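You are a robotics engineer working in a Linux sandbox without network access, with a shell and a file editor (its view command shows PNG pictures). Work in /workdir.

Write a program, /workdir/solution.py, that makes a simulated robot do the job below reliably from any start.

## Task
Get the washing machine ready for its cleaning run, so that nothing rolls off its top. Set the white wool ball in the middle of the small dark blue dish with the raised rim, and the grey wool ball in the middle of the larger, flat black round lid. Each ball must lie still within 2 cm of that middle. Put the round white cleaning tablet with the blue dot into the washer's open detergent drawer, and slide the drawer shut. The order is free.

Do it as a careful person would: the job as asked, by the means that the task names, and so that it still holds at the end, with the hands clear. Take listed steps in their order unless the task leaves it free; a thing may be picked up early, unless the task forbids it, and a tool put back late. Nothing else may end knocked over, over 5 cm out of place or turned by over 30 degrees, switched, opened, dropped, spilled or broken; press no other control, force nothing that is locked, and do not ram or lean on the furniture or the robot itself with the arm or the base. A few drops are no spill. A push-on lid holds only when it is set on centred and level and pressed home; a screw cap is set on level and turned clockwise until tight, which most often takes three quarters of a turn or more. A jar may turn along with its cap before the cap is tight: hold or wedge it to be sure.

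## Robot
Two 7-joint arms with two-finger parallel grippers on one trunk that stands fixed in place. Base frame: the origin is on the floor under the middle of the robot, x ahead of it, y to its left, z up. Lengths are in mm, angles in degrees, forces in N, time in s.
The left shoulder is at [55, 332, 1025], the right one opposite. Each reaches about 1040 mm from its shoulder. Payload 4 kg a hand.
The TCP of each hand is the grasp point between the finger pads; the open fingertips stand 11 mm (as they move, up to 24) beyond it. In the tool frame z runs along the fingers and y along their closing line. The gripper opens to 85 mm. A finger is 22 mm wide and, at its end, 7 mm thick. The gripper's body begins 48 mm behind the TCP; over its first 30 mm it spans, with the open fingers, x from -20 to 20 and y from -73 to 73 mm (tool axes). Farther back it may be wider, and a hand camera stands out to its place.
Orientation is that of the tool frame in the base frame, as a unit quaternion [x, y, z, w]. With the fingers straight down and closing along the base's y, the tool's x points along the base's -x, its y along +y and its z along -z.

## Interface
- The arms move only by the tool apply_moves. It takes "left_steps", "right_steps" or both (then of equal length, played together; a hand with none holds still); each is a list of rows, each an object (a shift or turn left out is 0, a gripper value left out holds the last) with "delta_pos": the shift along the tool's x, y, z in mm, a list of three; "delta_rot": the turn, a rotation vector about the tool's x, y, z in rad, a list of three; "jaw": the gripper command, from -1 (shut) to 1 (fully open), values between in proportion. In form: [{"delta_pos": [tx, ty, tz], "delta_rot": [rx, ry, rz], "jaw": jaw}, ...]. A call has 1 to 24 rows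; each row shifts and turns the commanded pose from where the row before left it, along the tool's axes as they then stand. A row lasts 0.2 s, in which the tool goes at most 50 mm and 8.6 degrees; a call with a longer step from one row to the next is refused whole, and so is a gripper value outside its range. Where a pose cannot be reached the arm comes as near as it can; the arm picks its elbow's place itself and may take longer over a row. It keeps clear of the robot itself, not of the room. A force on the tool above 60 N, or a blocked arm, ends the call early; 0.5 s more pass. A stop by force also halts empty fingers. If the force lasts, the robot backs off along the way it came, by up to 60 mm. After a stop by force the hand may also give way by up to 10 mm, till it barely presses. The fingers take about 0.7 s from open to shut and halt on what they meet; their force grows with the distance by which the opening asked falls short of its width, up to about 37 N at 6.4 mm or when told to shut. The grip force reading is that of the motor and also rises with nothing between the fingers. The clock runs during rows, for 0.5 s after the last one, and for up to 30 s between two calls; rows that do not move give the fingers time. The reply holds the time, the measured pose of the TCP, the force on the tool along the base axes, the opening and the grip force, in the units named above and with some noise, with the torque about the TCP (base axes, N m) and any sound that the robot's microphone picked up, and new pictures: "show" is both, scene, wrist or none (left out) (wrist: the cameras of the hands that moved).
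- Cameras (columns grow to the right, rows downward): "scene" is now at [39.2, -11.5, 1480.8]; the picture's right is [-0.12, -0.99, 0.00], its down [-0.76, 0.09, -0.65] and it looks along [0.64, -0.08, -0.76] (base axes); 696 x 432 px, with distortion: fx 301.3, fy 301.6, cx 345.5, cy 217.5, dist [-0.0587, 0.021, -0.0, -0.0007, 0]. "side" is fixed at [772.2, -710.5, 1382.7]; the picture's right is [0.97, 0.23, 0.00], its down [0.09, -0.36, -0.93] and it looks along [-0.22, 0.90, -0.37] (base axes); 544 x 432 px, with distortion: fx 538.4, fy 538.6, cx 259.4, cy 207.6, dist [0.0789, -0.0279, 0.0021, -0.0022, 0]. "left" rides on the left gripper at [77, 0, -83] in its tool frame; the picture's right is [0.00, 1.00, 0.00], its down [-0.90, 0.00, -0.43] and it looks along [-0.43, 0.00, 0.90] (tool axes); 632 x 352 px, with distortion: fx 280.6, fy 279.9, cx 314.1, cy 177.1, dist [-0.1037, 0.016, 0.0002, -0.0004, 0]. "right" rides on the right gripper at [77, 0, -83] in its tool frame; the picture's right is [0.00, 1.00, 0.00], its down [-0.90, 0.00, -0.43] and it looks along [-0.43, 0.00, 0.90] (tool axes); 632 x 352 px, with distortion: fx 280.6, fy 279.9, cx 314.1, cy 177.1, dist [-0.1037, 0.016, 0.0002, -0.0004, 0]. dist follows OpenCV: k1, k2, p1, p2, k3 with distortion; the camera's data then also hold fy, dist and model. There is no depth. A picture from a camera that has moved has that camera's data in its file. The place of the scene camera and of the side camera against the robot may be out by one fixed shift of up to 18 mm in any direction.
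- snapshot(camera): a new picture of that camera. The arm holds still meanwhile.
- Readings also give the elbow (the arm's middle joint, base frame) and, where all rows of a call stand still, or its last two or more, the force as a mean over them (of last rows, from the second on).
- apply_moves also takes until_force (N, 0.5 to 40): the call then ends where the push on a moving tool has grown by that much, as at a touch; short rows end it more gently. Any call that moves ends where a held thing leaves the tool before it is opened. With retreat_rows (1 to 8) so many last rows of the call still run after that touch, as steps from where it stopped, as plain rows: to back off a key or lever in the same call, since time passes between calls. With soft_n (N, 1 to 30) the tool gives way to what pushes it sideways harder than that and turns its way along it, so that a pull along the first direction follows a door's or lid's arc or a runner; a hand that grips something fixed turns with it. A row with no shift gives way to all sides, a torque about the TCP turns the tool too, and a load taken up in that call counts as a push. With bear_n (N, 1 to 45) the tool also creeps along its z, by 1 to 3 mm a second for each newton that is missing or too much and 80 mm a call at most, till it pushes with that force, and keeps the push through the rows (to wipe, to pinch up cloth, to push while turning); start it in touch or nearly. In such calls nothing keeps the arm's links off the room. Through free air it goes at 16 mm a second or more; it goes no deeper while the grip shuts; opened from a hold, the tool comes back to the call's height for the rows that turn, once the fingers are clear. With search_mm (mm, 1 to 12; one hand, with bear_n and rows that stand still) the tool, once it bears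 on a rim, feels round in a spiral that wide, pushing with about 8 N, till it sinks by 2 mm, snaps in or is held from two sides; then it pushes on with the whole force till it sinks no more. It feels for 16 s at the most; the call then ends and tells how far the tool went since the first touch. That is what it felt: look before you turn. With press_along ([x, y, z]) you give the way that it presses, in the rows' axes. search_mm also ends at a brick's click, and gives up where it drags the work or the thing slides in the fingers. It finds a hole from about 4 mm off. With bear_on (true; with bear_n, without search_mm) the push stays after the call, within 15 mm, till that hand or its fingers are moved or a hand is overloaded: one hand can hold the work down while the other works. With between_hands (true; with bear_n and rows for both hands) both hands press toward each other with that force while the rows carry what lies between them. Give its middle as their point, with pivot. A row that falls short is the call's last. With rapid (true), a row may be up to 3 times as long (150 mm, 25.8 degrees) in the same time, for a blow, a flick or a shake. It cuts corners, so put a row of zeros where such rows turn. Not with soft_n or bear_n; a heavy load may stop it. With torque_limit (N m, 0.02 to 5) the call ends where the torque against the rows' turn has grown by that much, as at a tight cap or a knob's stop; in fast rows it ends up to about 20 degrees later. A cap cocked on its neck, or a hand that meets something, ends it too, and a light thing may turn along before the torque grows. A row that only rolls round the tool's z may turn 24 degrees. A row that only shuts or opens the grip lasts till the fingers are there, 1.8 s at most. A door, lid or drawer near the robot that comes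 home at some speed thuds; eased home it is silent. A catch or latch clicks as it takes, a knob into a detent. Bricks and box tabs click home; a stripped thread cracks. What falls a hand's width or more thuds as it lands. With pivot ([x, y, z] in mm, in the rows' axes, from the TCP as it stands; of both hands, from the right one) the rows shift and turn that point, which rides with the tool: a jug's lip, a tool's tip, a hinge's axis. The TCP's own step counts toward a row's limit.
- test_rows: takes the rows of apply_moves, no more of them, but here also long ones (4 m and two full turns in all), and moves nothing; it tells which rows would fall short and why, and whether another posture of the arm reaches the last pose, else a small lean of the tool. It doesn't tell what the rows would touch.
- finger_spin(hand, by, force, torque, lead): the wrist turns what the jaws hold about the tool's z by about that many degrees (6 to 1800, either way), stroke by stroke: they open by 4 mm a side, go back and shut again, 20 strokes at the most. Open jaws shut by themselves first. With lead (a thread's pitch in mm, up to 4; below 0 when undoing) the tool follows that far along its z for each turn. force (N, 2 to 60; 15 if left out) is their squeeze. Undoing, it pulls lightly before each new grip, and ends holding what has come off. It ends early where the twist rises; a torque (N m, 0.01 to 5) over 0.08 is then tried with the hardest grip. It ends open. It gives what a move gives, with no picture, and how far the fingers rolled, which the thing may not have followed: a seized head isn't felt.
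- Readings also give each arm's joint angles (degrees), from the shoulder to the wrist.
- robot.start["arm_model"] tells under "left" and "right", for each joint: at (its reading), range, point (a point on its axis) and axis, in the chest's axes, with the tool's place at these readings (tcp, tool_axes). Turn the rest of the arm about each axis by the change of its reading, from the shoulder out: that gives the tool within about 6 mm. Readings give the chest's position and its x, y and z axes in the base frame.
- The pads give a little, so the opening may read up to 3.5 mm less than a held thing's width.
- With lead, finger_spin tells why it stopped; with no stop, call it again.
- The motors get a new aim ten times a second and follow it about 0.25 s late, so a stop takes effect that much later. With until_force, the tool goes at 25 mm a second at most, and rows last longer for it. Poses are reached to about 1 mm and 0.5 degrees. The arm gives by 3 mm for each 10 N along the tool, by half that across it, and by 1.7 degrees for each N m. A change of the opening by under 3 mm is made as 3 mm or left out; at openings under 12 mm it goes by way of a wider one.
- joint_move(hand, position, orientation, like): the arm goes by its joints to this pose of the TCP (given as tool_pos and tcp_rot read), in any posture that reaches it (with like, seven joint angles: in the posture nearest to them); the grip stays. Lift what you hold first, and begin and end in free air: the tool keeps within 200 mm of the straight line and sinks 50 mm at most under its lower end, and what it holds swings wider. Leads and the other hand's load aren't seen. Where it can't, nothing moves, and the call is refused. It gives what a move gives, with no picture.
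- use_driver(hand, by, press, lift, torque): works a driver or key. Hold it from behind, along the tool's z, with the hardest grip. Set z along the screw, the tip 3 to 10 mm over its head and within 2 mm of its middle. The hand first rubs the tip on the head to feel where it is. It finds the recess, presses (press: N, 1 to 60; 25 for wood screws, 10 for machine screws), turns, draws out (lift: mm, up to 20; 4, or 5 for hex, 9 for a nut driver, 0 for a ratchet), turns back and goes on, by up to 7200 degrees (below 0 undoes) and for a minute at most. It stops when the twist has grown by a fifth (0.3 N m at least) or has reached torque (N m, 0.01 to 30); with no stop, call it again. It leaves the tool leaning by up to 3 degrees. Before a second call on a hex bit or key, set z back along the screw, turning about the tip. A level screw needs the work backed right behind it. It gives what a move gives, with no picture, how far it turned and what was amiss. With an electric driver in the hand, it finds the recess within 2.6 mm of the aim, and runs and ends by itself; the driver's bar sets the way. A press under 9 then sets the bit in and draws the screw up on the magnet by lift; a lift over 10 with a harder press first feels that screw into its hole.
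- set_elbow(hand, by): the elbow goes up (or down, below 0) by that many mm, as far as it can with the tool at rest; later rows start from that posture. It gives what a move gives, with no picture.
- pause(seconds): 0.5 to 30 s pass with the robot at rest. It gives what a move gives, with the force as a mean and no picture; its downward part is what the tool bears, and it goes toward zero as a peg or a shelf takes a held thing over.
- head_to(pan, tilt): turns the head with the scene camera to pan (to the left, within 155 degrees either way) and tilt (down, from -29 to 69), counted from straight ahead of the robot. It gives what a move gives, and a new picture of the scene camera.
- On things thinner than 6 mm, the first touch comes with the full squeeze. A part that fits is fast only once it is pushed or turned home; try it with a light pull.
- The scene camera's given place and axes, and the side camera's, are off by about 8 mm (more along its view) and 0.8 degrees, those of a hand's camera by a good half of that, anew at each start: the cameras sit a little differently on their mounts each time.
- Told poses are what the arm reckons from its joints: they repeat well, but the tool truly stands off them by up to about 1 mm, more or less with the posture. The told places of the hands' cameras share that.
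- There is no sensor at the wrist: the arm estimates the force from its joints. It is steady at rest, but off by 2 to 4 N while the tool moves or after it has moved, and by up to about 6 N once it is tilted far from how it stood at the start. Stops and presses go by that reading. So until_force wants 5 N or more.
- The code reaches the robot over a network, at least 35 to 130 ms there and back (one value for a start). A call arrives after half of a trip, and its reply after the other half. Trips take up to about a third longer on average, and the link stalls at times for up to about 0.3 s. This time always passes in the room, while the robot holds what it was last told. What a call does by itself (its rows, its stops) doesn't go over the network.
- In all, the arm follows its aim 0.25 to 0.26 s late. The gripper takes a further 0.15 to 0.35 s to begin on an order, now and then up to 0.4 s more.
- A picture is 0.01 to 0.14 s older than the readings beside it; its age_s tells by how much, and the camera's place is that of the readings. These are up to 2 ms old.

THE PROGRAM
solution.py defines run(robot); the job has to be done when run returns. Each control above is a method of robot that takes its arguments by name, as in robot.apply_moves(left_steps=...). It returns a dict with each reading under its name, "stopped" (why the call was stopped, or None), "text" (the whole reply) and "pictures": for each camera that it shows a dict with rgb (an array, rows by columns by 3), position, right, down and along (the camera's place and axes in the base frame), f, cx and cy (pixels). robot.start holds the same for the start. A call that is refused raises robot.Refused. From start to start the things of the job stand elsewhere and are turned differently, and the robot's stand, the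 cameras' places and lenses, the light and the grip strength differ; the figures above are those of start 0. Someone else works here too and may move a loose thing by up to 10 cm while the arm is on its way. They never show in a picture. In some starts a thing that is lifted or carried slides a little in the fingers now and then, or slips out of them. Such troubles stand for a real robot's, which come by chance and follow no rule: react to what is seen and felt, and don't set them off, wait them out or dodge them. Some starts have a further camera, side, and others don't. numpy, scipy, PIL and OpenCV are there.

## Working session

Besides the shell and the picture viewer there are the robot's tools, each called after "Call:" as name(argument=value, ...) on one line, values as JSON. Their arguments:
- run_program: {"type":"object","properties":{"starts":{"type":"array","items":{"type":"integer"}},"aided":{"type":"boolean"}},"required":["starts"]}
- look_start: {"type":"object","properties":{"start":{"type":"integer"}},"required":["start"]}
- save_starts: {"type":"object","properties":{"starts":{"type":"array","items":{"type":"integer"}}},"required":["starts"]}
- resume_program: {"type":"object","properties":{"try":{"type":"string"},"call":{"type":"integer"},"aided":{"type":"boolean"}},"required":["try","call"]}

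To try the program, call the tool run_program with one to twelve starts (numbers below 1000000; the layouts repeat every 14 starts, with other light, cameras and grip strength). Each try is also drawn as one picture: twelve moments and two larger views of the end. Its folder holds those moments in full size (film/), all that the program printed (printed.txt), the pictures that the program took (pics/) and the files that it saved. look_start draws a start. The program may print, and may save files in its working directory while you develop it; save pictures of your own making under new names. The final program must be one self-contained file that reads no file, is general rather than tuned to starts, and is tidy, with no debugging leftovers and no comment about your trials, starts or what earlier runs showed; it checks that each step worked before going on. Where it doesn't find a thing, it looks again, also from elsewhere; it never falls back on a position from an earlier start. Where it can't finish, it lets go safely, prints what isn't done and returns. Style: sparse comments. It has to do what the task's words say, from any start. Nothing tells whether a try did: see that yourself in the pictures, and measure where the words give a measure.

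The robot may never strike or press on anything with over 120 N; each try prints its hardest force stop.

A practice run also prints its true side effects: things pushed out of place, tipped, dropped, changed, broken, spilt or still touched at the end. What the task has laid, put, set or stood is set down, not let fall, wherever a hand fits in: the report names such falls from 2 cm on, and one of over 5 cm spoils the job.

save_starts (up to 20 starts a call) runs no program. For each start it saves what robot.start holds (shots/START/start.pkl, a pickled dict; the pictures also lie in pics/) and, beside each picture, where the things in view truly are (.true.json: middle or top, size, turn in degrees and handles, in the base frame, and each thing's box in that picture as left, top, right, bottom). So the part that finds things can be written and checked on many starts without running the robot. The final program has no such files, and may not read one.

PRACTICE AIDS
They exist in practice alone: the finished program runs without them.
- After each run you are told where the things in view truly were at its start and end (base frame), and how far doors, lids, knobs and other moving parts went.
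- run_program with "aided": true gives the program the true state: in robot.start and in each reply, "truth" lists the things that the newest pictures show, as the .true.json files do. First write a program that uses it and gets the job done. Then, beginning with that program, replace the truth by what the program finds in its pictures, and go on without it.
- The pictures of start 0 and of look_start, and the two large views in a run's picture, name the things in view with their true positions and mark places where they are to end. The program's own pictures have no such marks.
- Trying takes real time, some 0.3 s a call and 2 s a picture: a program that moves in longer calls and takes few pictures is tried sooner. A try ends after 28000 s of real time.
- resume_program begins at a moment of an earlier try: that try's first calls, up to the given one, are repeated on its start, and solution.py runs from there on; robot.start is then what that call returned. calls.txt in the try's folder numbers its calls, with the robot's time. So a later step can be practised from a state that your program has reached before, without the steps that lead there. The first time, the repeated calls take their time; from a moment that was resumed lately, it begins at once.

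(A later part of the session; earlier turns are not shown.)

```bash
cd /workdir; ls dev dev/src runs; wc -l dev/src/*.py; cat dev/src/a_head.py dev/src/b_view.py
```

```text
dev:
base.py
build.sh
cloud0.npy
cloud_local.npy
clouds.pkl
env.py
lib.py
m0.png
m1.png
m2.png
mont.py
prep.pkl
prep.py
show.py
src
summ.py
t1.py
t10.py
t11.py
t12.py
t13.py
t14.py
t15.py
t16.py
t17.py
t18.py
t2.py
t3.py
t4.py
t5.py
t6.py
t7.py
t8.py
t9.py
x1.py

dev/src:
a_head.py
b_view.py
b_wfind.py
b_xthings.py
b_yclutter.py
c_motion.py
d_job.py
x_collect.py
z_dev.py

runs:
002_start0
003_start14
003_start15
003_start16
003_start17
003_start18
003_start19
003_start20
003_start21
003_start22
003_start23
003_start24
003_start25
004_start0
005_start0
006_start0
007_start0
008_start0
008_start7
009_start1
009_start11
009_start2
009_start3
009_start4
009_start7
  125 dev/src/a_head.py
  140 dev/src/b_view.py
   92 dev/src/b_wfind.py
  104 dev/src/b_xthings.py
   34 dev/src/b_yclutter.py
  241 dev/src/c_motion.py
  394 dev/src/d_job.py
   20 dev/src/x_collect.py
   57 dev/src/z_dev.py
 1207 total
"""Get the washer ready: tablet into the drawer, drawer shut, each wool ball onto its rest.

Lengths are in mm, angles in degrees, forces in N. A hand pose is
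[x, y, z, lean toward x, lean toward y, yaw of the camera's side].
"""
from itertools import islice, product

import cv2
import numpy as np
from scipy.optimize import least_squares
from scipy.spatial import cKDTree
from scipy.spatial.transform import Rotation

UP = np.array([0.0, 0.0, 1.0])

# The washer. Its frame lies on the drawer's middle line, under the front edge of the top.
TOP = 970.0
TOP_EXTENT = np.array([[0.0, -577.0], [725.0, 117.0]])
DRAWER_FLOOR = 868.0
DRAWER_TRAVEL = 170.0
PANEL_BACK = 4.5
HANDLE_FRONT, HANDLE_HEIGHT = -79.5, 877.0
WASHER_BODY = ((-50, -577, 0), (725, 117, TOP))
FURNITURE = [((135, 158, 0), (900, 1000, 2500)),      # cupboard and side wall
             ((0, -1400, 0), (900, -577, 930))]       # dryer

# Radius, height, and the height of the face that a thing can lie on.
SIZES = {'white ball': (33.0, 66.0, 0.0), 'grey ball': (33.0, 66.0, 0.0), 'tablet': (22.0, 18.0, 0.0),
         'dish': (55.0, 18.0, 4.0), 'lid': (69.5, 12.0, 12.0)}
RESTS = {'grey ball': 'lid', 'white ball': 'dish'}
BALL_RADIUS = 33.0
# Brightness against the washer's top.
SHADES = {'white ball': (0.25, 2.5), 'grey ball': (0.1, 1.2), 'tablet': (0.25, 2.5), 'dish': (0, 0.5), 'lid': (0, 0.5)}
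WHITE_FROM = 0.7

FULL_OPENING = 85.0
GRIP = 32.0
# A squeezed ball sinks, so the fingers take it and leave it this far under its middle.
BALL_SINK = 5.0
# How far beyond the TCP a held thing's middle lies.
SEAT_DEPTH = {'white ball': 3.0, 'grey ball': 3.0, 'tablet': 15.5}
# The hand as spheres (x, y, z, radius) in the tool frame.
HAND_BODY = np.array([
    (0, 0, -72, 26), (0, 30, -72, 22), (0, -30, -72, 22), (0, 53, -62, 21), (0, -53, -62, 21),
    (0, 45, -90, 21), (0, -45, -90, 21), (0, 0, -118, 42), (0, 0, -155, 45), (0, 0, -195, 45),
    (0, 0, -235, 46), (0, 0, -275, 48), (0, 0, -310, 52), (-43, 0, -96, 17), (-43, 0, -116, 17),
    (85, 0, -96, 21), (55, 0, -115, 14), (66, 25, -157, 27), (66, -25, -157, 27)], float)


class Setback(Exception):
    """A step did not work out."""


def unit(v):
    return v / np.maximum(np.linalg.norm(v, axis=-1, keepdims=True), 1e-9)


def flat_distance(a, b):
    return float(np.linalg.norm(np.asarray(a)[:2] - np.asarray(b)[:2]))


def lattice(span, step, dimensions=2):
    ticks = np.arange(-span, span + step / 2, step)
    return np.array(list(product(ticks, repeat=dimensions)))


def patch(centre, span, step):
    """A level square of points."""
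    return centre + np.pad(lattice(span, step), ((0, 0), (0, 1)))


def lean_rotation(lean):
    lean = np.reshape(lean, (-1, 2))
    return Rotation.from_rotvec(np.c_[lean[:, 1], -lean[:, 0], np.zeros(len(lean))], degrees=True)


def tool_axes(pose):
    flat = np.reshape(pose, (-1, 6))
    turn = lean_rotation(flat[:, 3:5]) * Rotation.from_euler('z', flat[:, 5:], degrees=True)
    return (turn.as_matrix() * [1, -1, -1]).reshape(np.shape(pose)[:-1] + (3, 3))


def make_pose(point, tilt=0.0, heading=0.0, roll=0.0):
    angle = np.radians(heading)
    return np.array([*point, tilt * np.cos(angle), tilt * np.sin(angle), heading + roll], float)


def shifted(pose, by):
    return pose + np.r_[by, 0.0, 0.0, 0.0]


def backed_off(pose, distance):
    moved = np.array(pose, float)
    moved[..., :3] -= distance * tool_axes(pose)[..., 2]
    return moved


def subdivide(poses, step, turn):
    """The poses along a path, without the first, at most step and turn apart."""
    out = []
    for a, b in zip(poses[:-1], poses[1:]):
        change = b - a
        count = max(np.linalg.norm(change[:3]) / step, np.linalg.norm(change[3:]) / turn, 1)
        out.extend(np.linspace(a, b, int(np.ceil(count)) + 1)[1:])
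    return np.array(out)


class Washer:
    def __init__(self, x, y, yaw, opening):
        self.origin = np.array([x, y, 0.0])
        self.yaw = yaw
        self.opening = opening
        self.axes = Rotation.from_euler('z', yaw, degrees=True).as_matrix()

    def to_base(self, points):
        return np.asarray(points, float) @ self.axes.T + self.origin

    def to_local(self, points):
        return (np.asarray(points, float) - self.origin) @ self.axes

    def covers(self, points, beyond=0.0):
        local = self.to_local(points)[..., :2]
        return np.all((local > TOP_EXTENT[0] - beyond) & (local < TOP_EXTENT[1] + beyond), axis=-1)


class View:
    """A picture with its camera; shift corrects the camera's place along its own axes."""

    def __init__(self, picture, shift=None):
        self.axes = np.array([picture['right'], picture['down'], picture['along']], float)
        self.position = np.array(picture['position'], float)
        if shift is not None:
            self.position += shift @ self.axes
        self.focal = np.array([picture['f'], picture.get('fy', picture['f'])], float)
        self.middle = np.array([picture['cx'], picture['cy']], float)
        self.distortion = np.array(picture.get('dist', np.zeros(5)), float)
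        self.rgb = cv2.GaussianBlur(np.asarray(picture['rgb'], np.float32), (0, 0), 0.7)
        self.grey = self.rgb.mean(2)
        self.open = np.ones(self.grey.shape, np.float32)

    def project(self, points):
        local = (np.asarray(points, float) - self.position) @ self.axes.T
        x, y = (local[..., i] / np.maximum(local[..., 2], 1.0) for i in (0, 1))
        k1, k2, p1, p2, k3 = self.distortion
        r2 = np.minimum(x * x + y * y, 3.0)
        gain = 1 + r2 * (k1 + r2 * (k2 + r2 * k3))
        bent = np.stack([x * gain + 2 * p1 * x * y + p2 * (r2 + 2 * x * x),
                         y * gain + 2 * p2 * x * y + p1 * (r2 + 2 * y * y)], axis=-1)
        return np.clip(bent * self.focal + self.middle, -5000, 5000)

    def rays(self, pixels):
        """Directions with unit depth."""
        plain = (np.reshape(pixels, (-1, 1, 2)) - self.middle) / self.focal
        straight = cv2.undistortPointsIter(plain, np.eye(3), self.distortion, None, None,
                                           (cv2.TERM_CRITERIA_COUNT, 20, 0))[:, 0]
        return (np.c_[straight, np.ones(len(straight))] @ self.axes).reshape(np.shape(pixels)[:-1] + (3,))

    def on_level(self, pixel, height):
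        ray = self.rays(pixel)
        return self.position + ray * (height - self.position[2]) / ray[2]

    def scale(self, points):
        """Pixels for each mm at these points."""
        return self.focal[0] / np.maximum((np.asarray(points) - self.position) @ self.axes[2], 30.0)

    def hide(self, points):
        hull = cv2.convexHull(np.round(self.project(points)).astype(np.int32))
        cv2.fillConvexPoly(self.open, hull, 0.0)

    def sees(self, pixels):
        return sample(self.open, pixels) > 0.99

    def slopes(self, blur):
        """The direction of the edges as a doubled angle, faded out where they are faint."""
        smooth = cv2.GaussianBlur(np.log(self.grey + 12), (0, 0), blur)
        gx, gy = (cv2.Sobel(smooth, cv2.CV_32F, i, 1 - i, scale=blur / 8) for i in (1, 0))
        return np.dstack([gx * gx - gy * gy, 2 * gx * gy]) / (gx * gx + gy * gy + 0.012 ** 2)[..., None]


def sample(image, pixels):
    flat = np.reshape(pixels, (-1, 2)).astype(np.float32)
    grid = np.pad(flat, ((0, -len(flat) % 256), (0, 0))).reshape(-1, 256, 2)
    values = cv2.remap(image, grid, None, cv2.INTER_LINEAR).reshape(-1, *image.shape[2:])
    return values[:len(flat)].reshape(np.shape(pixels)[:-1] + image.shape[2:])


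def image_edges(view, points, tangents):
    """Pixels of an outline and its normals there."""
    pixels = view.project(points)
    along = unit(view.project(points + tangents) - pixels)
    return pixels, np.stack([-along[..., 1], along[..., 0]], axis=-1)


def outline_score(view, slopes, points, tangents):
    """How well edges run along each outline, -1 to 1; hidden parts count for less."""
    pixels, normals = image_edges(view, points, tangents)
    seen = view.sees(pixels)
    nx, ny = normals[..., 0], normals[..., 1]
    slope = sample(slopes, pixels)
    match = slope[..., 0] * (nx * nx - ny * ny) + slope[..., 1] * 2 * nx * ny
    return (match * seen).sum(-1) / np.sqrt(np.maximum(seen.sum(-1), 1) * seen.shape[-1])


def fit_outline(view, outline, guess, reach, polarity=0, slop=1.2):
    """Fits the parameters of outline() to the edges within reach (pixels).

    Returns them, the share of the outline that is in sight, and the share of that which lies on an edge.
    """
    values = np.array(guess, float)
    for span in (reach, max(reach / 2, 3.0), 3.0):
        pixels, normals = image_edges(view, *outline(values))
        offsets = np.arange(-span - 1, span + 1.01, 0.5)
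        lines = pixels[:, None] + offsets[:, None] * normals[:, None]
        seen = view.sees(lines).all(1)
        if seen.sum() < 8:
            return values, 0.0, 0.0
        profile = sample(view.grey, lines)
        steps = (profile[:, 4:] - profile[:, :-4]) / (profile.max(1, keepdims=True) + 12)
        steps = np.maximum(polarity * steps, 0) if polarity else np.abs(steps)
        offsets = offsets[2:-2]
        peak = (steps * np.exp(-0.5 * (offsets / span) ** 2)).argmax(1)
        near = np.abs(offsets - offsets[peak][:, None]) <= 1.5
        strength = (steps * near).max(1)
        weights = (np.maximum(steps - 0.7 * strength[:, None], 0) + 1e-9) * near
        edges = pixels + normals * ((weights * offsets).sum(1) / weights.sum(1))[:, None]
        trust = seen * np.minimum(strength / 0.12, 1)

        def misses(trial):
            return np.sum((view.project(outline(trial)[0]) - edges) * normals, axis=1)

        start = values
        values = least_squares(lambda trial: np.r_[trust * misses(trial), 0.02 * (trial - start)], start,
                               loss='cauchy', f_scale=span / 4, max_nfev=15).x
    crisp = strength > 0.02 + 1.5 * np.minimum(steps[:, 0], steps[:, -1])
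    on_edge = seen & crisp & (np.abs(misses(values)) < slop)
    return values, seen.mean(), on_edge.sum() / seen.sum()


def line_outline(lines, spacing):
    points, tangents = [], []
    for a, b in np.array(lines, float):
        count = max(int(np.linalg.norm(b - a) / spacing), 2)
        points.extend(a + (b - a) * (np.arange(count)[:, None] + 0.5) / count)
        tangents.extend([unit(b - a)] * count)
    return np.array(points), np.array(tangents)


def round_outline(name, centres, eye, count=48):
    """The silhouette of a ball or an upright cylinder, seen from the eye."""
    radius, height, _ = SIZES[name]
    angles = np.linspace(0, 2 * np.pi, count, endpoint=False)[:, None]
    centres = np.asarray(centres)[..., None, :]
    toward = eye - centres
    if name in RESTS:
        axis = unit(toward)
        first = unit(np.cross(axis, [0.0, 1.0, 0.0]))
        outward = np.cos(angles) * first + np.sin(angles) * np.cross(axis, first)
        ratio = np.minimum(radius / np.linalg.norm(toward, axis=-1, keepdims=True), 0.9)
        return centres + radius * (ratio * axis + np.sqrt(1 - ratio ** 2) * outward), np.cross(axis, outward)
    outward = np.cos(angles) * [1, 0, 0] + np.sin(angles) * [0, 1, 0]
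    wall_in_sight = np.sum(outward * toward, axis=-1, keepdims=True) > radius
    points = centres + radius * outward + np.where(wall_in_sight, -0.5, 0.5) * height * UP
    return points, np.broadcast_to(np.cross(UP, outward), points.shape)
```

```bash
cd /workdir; cat dev/src/b_wfind.py dev/src/b_xthings.py dev/src/b_yclutter.py
```

```text
def mirrored(lines):
    return lines + [((b[0], -b[1], b[2]), (a[0], -a[1], a[2])) for a, b in lines]


DISPLAY = [(-22.5, -377, 943), (-22.5, -477, 943), (-32, -477, 911), (-32, -377, 911)]
BODY_EDGES = [np.concatenate(parts) for parts in zip(
    line_outline([((-30, 117, 967), (700, 117, 967)), ((725, 100, 968), (725, -400, 968)),
                  ((-55, -110, 853), (-55, -560, 853))], 22),
    line_outline([((1, -95, 950), (1, 95, 950)), ((-5, -106, 960), (-45, -106, 855))], 8),
    line_outline(list(zip(DISPLAY, DISPLAY[1:] + DISPLAY[:1])), 7))]
DRAWER_EDGES = line_outline(mirrored([
    ((4.5, 0, 958), (4.5, 92, 958)), ((-52, 52, 850), (-52, 92, 850)), ((-15, 100, 952), (-48, 100, 856)),
    ((-81, 0, 877), (-81, 38, 877)), ((-69, 0, 877), (-69, 32, 877)), ((-70, 51, 878), (-52, 51, 882)),
    ((10, 87, 918), (70, 87, 918))]), 7)
FINGER_EDGES = line_outline(mirrored([
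    ((10.5, -48.2, 8.2), (10.5, -44.2, 8.2)), ((6.5, -42.65, 10.6), (-6.5, -42.65, 10.6)),
    ((-10.7, -42.65, 6), (-10.7, -42.65, -20))]), 1)


def measure_camera_shift(pictures, point, axes):
    """The error in a hand camera's told place, from the open fingers in its pictures; None if they are unclear.

    The point and the axes are those of the tool in the last picture.
    """
    view = View({**pictures[-1], 'rgb': np.mean([picture['rgb'] for picture in pictures], axis=0)})
    points, tangents = point + FINGER_EDGES[0] @ axes.T, FINGER_EDGES[1] @ axes.T
    shifts = lattice(15, 1.5, 3)
    pixels, normals = image_edges(view, points - (shifts @ view.axes)[:, None], tangents)
    light = np.log(view.grey + 12)
    contrast = np.tanh(sample(light, pixels - 2.5 * normals) - sample(light, pixels + 2.5 * normals)).mean(1)
    shift, _, support = fit_outline(view, lambda s: (points - s @ view.axes, tangents),
                                    shifts[contrast.argmax()], 4, polarity=-1)
    return shift if support > 0.75 else None


def hide_fingers(view, point, axes, opening):
    half, grown = opening / 2, (FULL_OPENING - opening) / 5
    parts = [((-13, 13), (half - 2, half + 11), (-30, 13 + grown)),
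             ((-15, 15), (half + 3, half + 18), (-30, 5 + grown)),
             ((-20, 20), (half - 2, 80), (-60, -22 + grown))]
    for side, part in product((-1, 1), parts):
        view.hide(point + (np.array(list(product(*part))) * [1, side, 1]) @ axes.T)


def washer_outline(washer, lift=0.0):
    points = np.vstack([BODY_EDGES[0], DRAWER_EDGES[0] - [washer.opening, 0, 0]])
    return washer.to_base(points) + lift * UP, np.vstack([BODY_EDGES[1], DRAWER_EDGES[1]]) @ washer.axes.T


def find_opening(view, washer, lift=0.0):
    """How far the drawer stands open, and how well the picture bears that out."""
    def outline(opening):
        return (washer.to_base(DRAWER_EDGES[0] - np.multiply.outer(opening, [1, 0, 0]) + lift * UP),
                DRAWER_EDGES[1] @ washer.axes.T)

    openings = np.arange(-6, DRAWER_TRAVEL + 6, 2.0)
    best = openings[outline_score(view, view.slopes(1.5), *outline(openings[:, None])).argmax()]
    (opening,), _, support = fit_outline(view, lambda values: outline(values[0]), [best], 3)
    return opening, support


def find_washer(view, around, span, step, yaws, level_known):
    """The washer within span of a place, or None."""
    slopes = view.slopes(2.2)
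    places = patch(around, span, step)
    best = (-1.0, None)
    for yaw in yaws:
        turned = Washer(0, 0, yaw, 0)
        points = turned.to_base(BODY_EDGES[0]) + places[:, None]
        score = outline_score(view, slopes, points, BODY_EDGES[1] @ turned.axes.T)
        if score.max() > best[0]:
            best = (score.max(), Washer(*places[score.argmax(), :2], yaw, 0))
    rough = best[1]

    def outline(values):
        return washer_outline(Washer(*values[:4]), 0.0 if level_known else values[4])

    guess = [*rough.origin[:2], rough.yaw, find_opening(view, rough)[0], 0.0]
    for reach in (8, 4):
        guess, seen, support = fit_outline(view, outline, guess, reach)
        guess[3] = find_opening(view, Washer(*guess[:4]), guess[4])[0]
    return Washer(*guess[:4]) if seen > 0.4 and support > 0.5 else None


def measure_scene_shift(view, washer):
    """The error in the scene camera's told place, from the washer as a hand has seen it."""
    points, tangents = washer_outline(washer)
    shifts = lattice(42, 6, 3)
    score = outline_score(view, view.slopes(2.2), points - (shifts @ view.axes)[:, None], tangents)
    return fit_outline(view, lambda s: (points - s @ view.axes, tangents), shifts[score.argmax()], 5)[0]


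def resting_centres(name, places, things):
    """Where the middle of a thing is when it lies on the top at these places."""
    places = np.atleast_2d(places)[:, :2]
    level = np.full(len(places), TOP + SIZES[name][1] / 2)
    if name not in RESTS.values():
        for rest in set(RESTS.values()) & set(things):
            level += SIZES[rest][2] * (np.linalg.norm(places - things[rest][:2], axis=1) < SIZES[rest][0])
    return np.c_[places, level]


def disc(name, centres, eye, share, count=16):
    """Points that lie this share of the way from a thing's middle to its silhouette."""
    middles = np.asarray(centres)[..., None, :]
    return middles + share * (round_outline(name, centres, eye, count)[0] - middles)


def blueness(view):
    red, green, blue = np.moveaxis(np.log(view.rgb + 12), 2, 0)
    return np.minimum(green, blue) - red


def dot_likeness(view, centres):
    angles = np.linspace(0, 2 * np.pi, 10, endpoint=False)
    ring = np.c_[np.cos(angles), np.sin(angles), np.zeros(10)]
    dot, rim = (view.project(centres[:, None] + 9 * UP + radius * ring) for radius in (4, 15))
    blue = blueness(view)
    around = np.sort(np.where(view.sees(rim), sample(blue, rim), np.inf), axis=1)[:, -2]
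    plausible = view.sees(dot).all(1) & (sample(view.grey, rim).mean(1) > sample(view.grey, dot).mean(1))
    return np.tanh(2.5 * np.maximum(sample(blue, dot).mean(1) - around, 0)) * plausible


def likeness(view, name, centres):
    """How much the picture looks like the thing at each of these places, 0 to 1."""
    if name == 'tablet':
        return dot_likeness(view, centres)
    if name in RESTS:
        slopes = view.slopes(np.clip(np.median(view.scale(centres)) * BALL_RADIUS / 14, 1, 3))
        return np.maximum(outline_score(view, slopes, *round_outline(name, centres, view.position, 32)), 0)
    light = np.log(view.grey + 12)
    inner, outer = (view.project(disc(name, centres, view.position, share, 24)) for share in (0.88, 1.12))
    seen = view.sees(inner) & view.sees(outer)
    step = np.tanh(np.maximum(sample(light, outer) - sample(light, inner), 0)) * seen
    return step.sum(-1) / np.sqrt(np.maximum(seen.sum(-1), 1) * seen.shape[-1])


def colour_ratio(view, name, centre, washer):
    """The thing's red, green and blue against those of the washer's top around it; None if too little shows."""
    ground = patch(np.r_[centre[:2], TOP], 160, 12)
    face = np.concatenate([disc(name, centre, view.position, share) for share in (0.25, 0.5, 0.7, 0.8, 0.88)])
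    own, top = (sample(view.rgb, pixels)[view.sees(pixels)] + 6
                for pixels in map(view.project, (face, ground[washer.covers(ground, 60)])))
    if min(len(own), len(top)) < 4:
        return None
    bright = top.mean(1) >= 0.5 * np.percentile(top.mean(1), 85)
    return np.median(own, axis=0) / np.median(top[bright], axis=0)


def pinpoint(view, name, centre, leeway):
    """The thing's middle as one picture has it, within the leeway of a place; None if it is not there."""
    near = patch(centre, leeway, 2.0)
    centre = near[likeness(view, name, near).argmax()]
    if name == 'tablet':
        if dot_likeness(view, centre[None])[0] < 0.4:
            return None
        points = patch(centre, 13, 1.0)
        blue = sample(blueness(view), view.project(points + 9 * UP))
        return points[blue > (np.median(blue) + blue.max()) / 2].mean(0)
    scale = view.scale(centre)
    place, seen, support = fit_outline(view, lambda xy: round_outline(name, np.r_[xy, centre[2]], view.position),
                                       centre[:2], max(3, 4 * scale), slop=max(1.2, 1.3 * scale))
    NOTES.append(('fit', name, place, seen, support))
    return np.r_[place, centre[2]] if seen > 0.33 and support > 0.5 else None


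def find_things(name, views, centres, washer, expected=None):
    """Yields the middle and the brightness of each such thing near the centres, the likeliest first."""
    witnesses = min(len(views), 2 if name in RESTS else 1)
    scores = np.sort([likeness(view, name, centres) for view in views], axis=0)[1 - 2 * witnesses:].mean(0)
    if expected is not None:
        scores *= np.where(np.linalg.norm(centres - expected, axis=1) < 15, 1.25, 1.0)
    low, high = SHADES[name]
    for _ in range(7):
        best = centres[scores.argmax()]
        if scores.max() < 0.3:
            return
        NOTES.append(('try', name, best, scores.max()))
        sightings = []
        for view in views:
            centre = pinpoint(view, name, best, 6 if len(views) == 1 else 14)
            colour = None if centre is None else colour_ratio(view, name, centre, washer)
            if colour is not None: NOTES.append(('shade', name, colour.mean(), colour.max() / colour.min()))
            if colour is not None and low < colour.mean() < high and (name not in RESTS or colour.max() < 1.45 * colour.min()):
                sightings.append((centre, view.scale(centre) ** 2, colour.mean()))
        spent = 0.7
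        if len(sightings) >= witnesses:
            places, weights, shades = zip(*sightings)
            best, spent = np.average(places, axis=0, weights=weights), 1.7
            yield best, np.median(shades)
        scores[np.linalg.norm(centres - best, axis=1) < spent * SIZES[name][0]] = 0


NOTES = []


def find_clutter(main, others, washer):
    """Points on what stands on the washer, by matching the pictures over a range of depths."""
    def detail(view):
        return (view.rgb - cv2.GaussianBlur(view.rgb, (0, 0), 3)) * view.open[..., None]

    def overlap(a, b):
        return cv2.boxFilter(cv2.transform(a * b, np.ones((1, 3), np.float32)), -1, (7, 7))

    rays = main.rays(np.dstack(np.meshgrid(*map(np.arange, main.grey.shape[::-1]))))
    coarse = cv2.resize(rays, None, fx=0.25, fy=0.25, interpolation=cv2.INTER_AREA)
    depths = 1 / np.linspace(1 / 900, 1 / 130, 110)
    own, theirs = detail(main), [detail(view) for view in others]
    energy = overlap(own, own)
    best, best_index = np.zeros_like(energy), np.zeros(energy.shape, np.int16)
    for index, depth in enumerate(depths):
        matches = []
        for view, image in zip(others, theirs):
            pixels = cv2.resize(view.project(main.position + depth * coarse).astype(np.float32), energy.shape[::-1])
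            warped = cv2.remap(image, pixels, None, cv2.INTER_LINEAR)
            matches.append(overlap(own, warped) / np.sqrt((energy + 10) * (overlap(warped, warped) + 10)))
        match = (np.sum(matches, axis=0) - 0.7 * np.min(matches, axis=0)) / (len(others) - 0.7)
        best_index[match > best] = index
        best = np.maximum(best, match)
    best_index[(best < 0.8) | (energy < 50) | (cv2.erode(main.open, np.ones((15, 15)), borderValue=0) < 1)] = 0
    cv2.filterSpeckles(best_index, 0, 60, 1)
    sharp = (best_index > 0) & (np.sum(own * own, axis=2) > 0.8 * energy)
    depth = depths[best_index[sharp]]
    points = main.position + rays[sharp] * depth[:, None]
    on_top = washer.covers(points, 40) & (points[:, 2] > TOP + 25)
    cells, which = np.unique(np.round(points[on_top] / 8), axis=0, return_inverse=True)
    area = np.bincount(which.ravel(), (depth[on_top] / main.focal[0]) ** 2, len(cells))
    return cells[area > 8] * 8
```

```bash
cd /workdir; cat dev/src/c_motion.py
```

```text
class Arm:
    def __init__(self, robot, side):
        self.robot = robot
        self.side = side
        self.reading = robot.start
        self.camera_shift = None
        self.held = None
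        model = robot.start['arm_model'][side]
        chest = np.array(robot.start['chest position'], float)
        points = np.array(model['point'], float) + chest
        self.shoulder = np.r_[points[0, :2], points[1, 2]]
        self.upper = np.linalg.norm(points[3] - points[1])
        self.fore = np.linalg.norm(points[5] - points[3])
        self.hand = np.linalg.norm(model['tcp'] + chest - points[5])
        self.roll_sign = np.sign(np.dot(model['axis'][6], model['tcp'] + chest - points[5]))
        self.aim = self.pose

    def read(self, name):
        return np.array(self.reading[f'{self.side}_{name}'], float)

    @property
    def axes(self):
        return Rotation.from_quat(self.read('tcp_rot')).as_matrix()

    @property
    def pose(self):
        point, axes = self.read('tool_pos'), self.axes
        lean = np.degrees(np.arccos(np.clip(-axes[2, 2], -1, 1))) * unit(axes[:2, 2])
        side = lean_rotation(lean).inv().apply(axes[:, 0])[0]
        expected = self.bearing(point) - self.roll_sign * self.read('joint angles')[6]
        yaw = expected + (np.degrees(np.arctan2(side[1], side[0])) - expected + 180) % 360 - 180
        return np.r_[point, lean, yaw]

    @property
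    def opening(self):
        return float(self.read('width'))

    def bearing(self, point):
        offset = np.asarray(point)[..., :2] - self.shoulder[:2]
        return np.degrees(np.arctan2(offset[..., 1], offset[..., 0]))

    def links(self, poses, axes):
        """Elbow and wrist with the elbow up, and the slack to the nearest joint limit."""
        wrist = poses[:, :3] - self.hand * axes[:, :, 2]
        span = np.linalg.norm(wrist - self.shoulder, axis=1)
        line = unit(wrist - self.shoulder)
        along = (span ** 2 + self.upper ** 2 - self.fore ** 2) / (2 * span)
        height = np.sqrt(np.maximum(self.upper ** 2 - along ** 2, 0))
        elbow = self.shoulder + along[:, None] * line + height[:, None] * unit(UP - line[:, 2:] * line)
        forearm = unit(wrist - elbow)
        hinge = np.cross(forearm, axes[:, :, 2])
        bend = np.degrees(np.arctan2(np.sum(hinge * unit(np.cross(UP, line)), 1),
                                     np.sum(forearm * axes[:, :, 2], 1)))
        roll = np.abs(poses[:, 5] - self.bearing(wrist))
        slack = np.min([self.upper + self.fore - 4 - span, span - 260,
                        2 * (bend - 6), 3 * (116 - bend), 2 * (172 - roll)], axis=0)
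        return elbow, wrist, slack

    def play(self, rows, **options):
        """Returns why the rows ended early, or None."""
        for first in range(0, len(rows), 24):
            self.reading = self.robot.apply_moves(**{f'{self.side}_steps': rows[first:first + 24]}, **options)
            if self.reading['stopped']:
                self.aim = self.pose
                return self.reading['stopped']
        return None

    def follow(self, path, step, **options):
        poses = np.vstack([self.aim, subdivide([self.aim, *path], step, min(7.5, step / 3))])
        axes = tool_axes(poses)
        rows = [{'delta_pos': (shift @ before).tolist(),
                 'delta_rot': Rotation.from_matrix(before.T @ after).as_rotvec().tolist()}
                for shift, before, after in zip(np.diff(poses[:, :3], axis=0), axes, axes[1:])]
        self.aim = poses[-1]
        return self.play(rows, **options)

    def move(self, *path, step=40.0, **options):
        for leeway in (4, 12):
            stopped = self.follow(path, step, **options)
            if stopped:
                raise Setback(f'the {self.side} arm was stopped: {stopped}')
            miss = np.linalg.norm((self.pose - self.aim) * [1, 1, 1, 1.5, 1.5, 1])
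            if miss < leeway:
                return
            self.aim, path = self.pose, path[-1:]
            if miss > 30:
                break
        raise Setback(f'the {self.side} arm fell short')

    def feel(self, goal, force, step):
        """Moves until something pushes back; tells whether it did."""
        return self.follow([goal], step, until_force=force) is not None

    def upright(self, point, yaw):
        """The pose at the point that leans no more than the reach asks for."""
        poses = np.array([make_pose(point, tilt, self.bearing(point)) for tilt in range(0, 31, 2)])
        poses[:, 5] = yaw
        return poses[np.minimum(self.links(poses, tool_axes(poses))[2], 8).argmax()]

    def set_opening(self, width):
        self.play([{'jaw': float(np.clip(2 * width / FULL_OPENING - 1, -1, 1))}])

    def grip(self, name):
        self.set_opening(GRIP)
        self.held = name
        self.check_grip()

    def holds(self):
        return self.held is not None and GRIP + 3 < self.opening < GRIP + 20

    def check_grip(self):
        if not self.holds():
            raise Setback(f'the {self.held} is not in the fingers')

    def release(self, width):
        self.held = None
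        self.set_opening(width)

    def snap(self):
        picture = self.robot.snapshot(camera=self.side)['pictures'][self.side]
        return picture, self.read('tool_pos'), self.axes

    def views(self, snaps):
        if self.camera_shift is None and self.opening > FULL_OPENING - 1:
            self.camera_shift = measure_camera_shift([snap[0] for snap in snaps], *snaps[-1][1:])
        views = []
        for picture, point, axes in snaps:
            view = View(picture, self.camera_shift)
            hide_fingers(view, point, axes, self.opening)
            if self.held:
                view.hide(disc(self.held, point + SEAT_DEPTH[self.held] * axes[:, 2], view.position, 1.15))
            views.append(view)
        return views

    def look(self):
        return self.views([self.snap()])[0]


def fingertip_drop(axes, opening):
    """How far the lowest corner of the fingers is below the TCP."""
    return np.abs(axes[..., 2, :]) @ [11, opening / 2 + 7, 24 - 13 * (opening / FULL_OPENING) ** 2.7]


def box_distance(points, low, high):
    outside = np.maximum(np.subtract(low, points), points - np.asarray(high))
    return np.linalg.norm(np.maximum(outside, 0), axis=-1) + np.minimum(outside.max(-1), 0)


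class Room:
    """What the hands keep clear of, and the choice of grasps and routes."""

    def __init__(self, washer):
        self.washer = washer
        self.things = {}
        self.set_clutter(np.empty((0, 3)))

    def set_clutter(self, points):
        self.clutter = points
        columns = [points - [0, 0, drop] for drop in np.arange(0, 400, 15)]
        filled = np.concatenate(columns)
        self.tree = cKDTree(np.unique(np.round(filled[filled[:, 2] > TOP] / 8), axis=0) * 8)

    def note(self, name, centre):
        self.things[name] = centre
        own = np.linalg.norm((self.clutter - centre)[:, :2], axis=1) < SIZES[name][0] + 22
        own &= self.clutter[:, 2] < centre[2] + SIZES[name][1] / 2 + 22
        if own.any():
            self.set_clutter(self.clutter[~own])

    def margins(self, arm, poses, opening, ignore=()):
        """For each pose, the least of the clearances and of the joints' slack."""
        axes = tool_axes(poses)
        elbow, wrist, slack = arm.links(poses, axes)
        tips = [(0, side * (opening / 2 + out), z, 11) for side in (-1, 1) for out, z in ((0, 6), (2, -12), (8, -32))]
        if arm.held:
            tips.append((0, 0, 3, 27) if arm.held in RESTS else (0, 0, 4, SIZES[arm.held][0]))
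        spheres = np.vstack([tips, HAND_BODY])
        centres = poses[:, None, :3] + np.einsum('nij,kj->nki', axes, spheres[:, :3])
        share = np.linspace(0.2, 1, 5)[:, None]
        centres = np.concatenate([centres, wrist[:, None] + share * (elbow - wrist)[:, None]], axis=1)
        radii = np.r_[spheres[:, 3], [50.0] * 5]
        body = np.arange(len(radii)) >= len(tips)

        local = self.washer.to_local(centres)
        gaps = [self.tree.query(centres, distance_upper_bound=100)[0] - radii]
        gaps += [box_distance(local, *box) - radii for box in FURNITURE]
        gaps.append(np.where(body, 2 * (box_distance(local, *WASHER_BODY) - radii), np.inf))
        for name, centre in self.things.items():
            radius, height, _ = SIZES[name]
            offset = centres - centre
            if name in RESTS:
                gap = np.linalg.norm(offset, axis=-1) - radius - radii
            else:
                section = np.stack([np.linalg.norm(offset[..., :2], axis=-1), offset[..., 2]], axis=-1)
                gap = 2 * (box_distance(section, (-radius, -height), (radius, height / 2)) - radii)
            if name not in ignore:
                gaps.append(gap)
            elif name not in RESTS:
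                gaps.append(np.where(body, gap, np.inf))
        return np.minimum(np.min(gaps, axis=(0, 2)), slack)

    def best_pose(self, arm, point, opening, ignore, tilts, rolls, stages):
        """The roomiest and most upright hand pose at the point, and its cost.

        stages(poses) gives the poses that the hand passes through for each of them.
        """
        options = np.array([(tilt, swing, roll) for tilt, swing, roll in product(tilts, range(-45, 46, 5), rolls)
                            if tilt or not swing])
        poses = np.array([make_pose(point, tilt, arm.bearing(point) + swing, roll) for tilt, swing, roll in options])
        passed = stages(poses)
        margin = np.min([self.margins(arm, stage, opening, ignore) for stage in passed], axis=0)
        axes = tool_axes(poses)
        cost = np.abs(options - options[0] * [0, 0, 1]) @ [0.4, 0.1, 0.05] + 60 * np.abs(axes[:, 2, 1])
        cost += 0.1 * np.maximum(32 - margin, 0) ** 2
        cost[(margin < 1) | (passed[0][:, 2] - fingertip_drop(axes, 44) < TOP + 2)] = np.inf
        return cost.min(), poses[cost.argmin()]

    def route(self, arm, goal):
        """The shortest roomy path to the goal, with up to two points on the way."""
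        start, opening = arm.pose, arm.opening
        ends = self.margins(arm, np.array([start, goal]), opening)
        inward = unit((arm.shoulder - (start[:3] + goal[:3]) / 2) * [1, 1, 0])
        across = np.cross(UP, unit((goal - start)[:3]))
        paths = [[start, goal]]
        for share, rise, back, aside in product((0.05, 0.3), (0, 45, 100, 170, 250), (0, 90, 180), (0, -70, 70, -140, 140)):
            detour = rise * UP + back * inward + aside * across
            paths.append([start, *(shifted(start + t * (goal - start), detour) for t in (share, 1 - share)), goal])
        lengths = [np.linalg.norm(np.diff(path, axis=0)[:, :3], axis=1).sum() for path in paths]
        best, best_cost = None, np.inf
        for index in np.argsort(lengths):
            if lengths[index] >= best_cost:
                break
            margin = self.margins(arm, subdivide(paths[index], 15, 5), opening).min()
            cost = lengths[index] + 12 * max(min(30, ends.min()) - margin, 0)
            if margin > min(2, ends.min() - 3) and cost < best_cost:
                best, best_cost = paths[index], cost
        if best is None:
            raise Setback(f'no clear way for the {arm.side} arm')
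        return best[1:]
```

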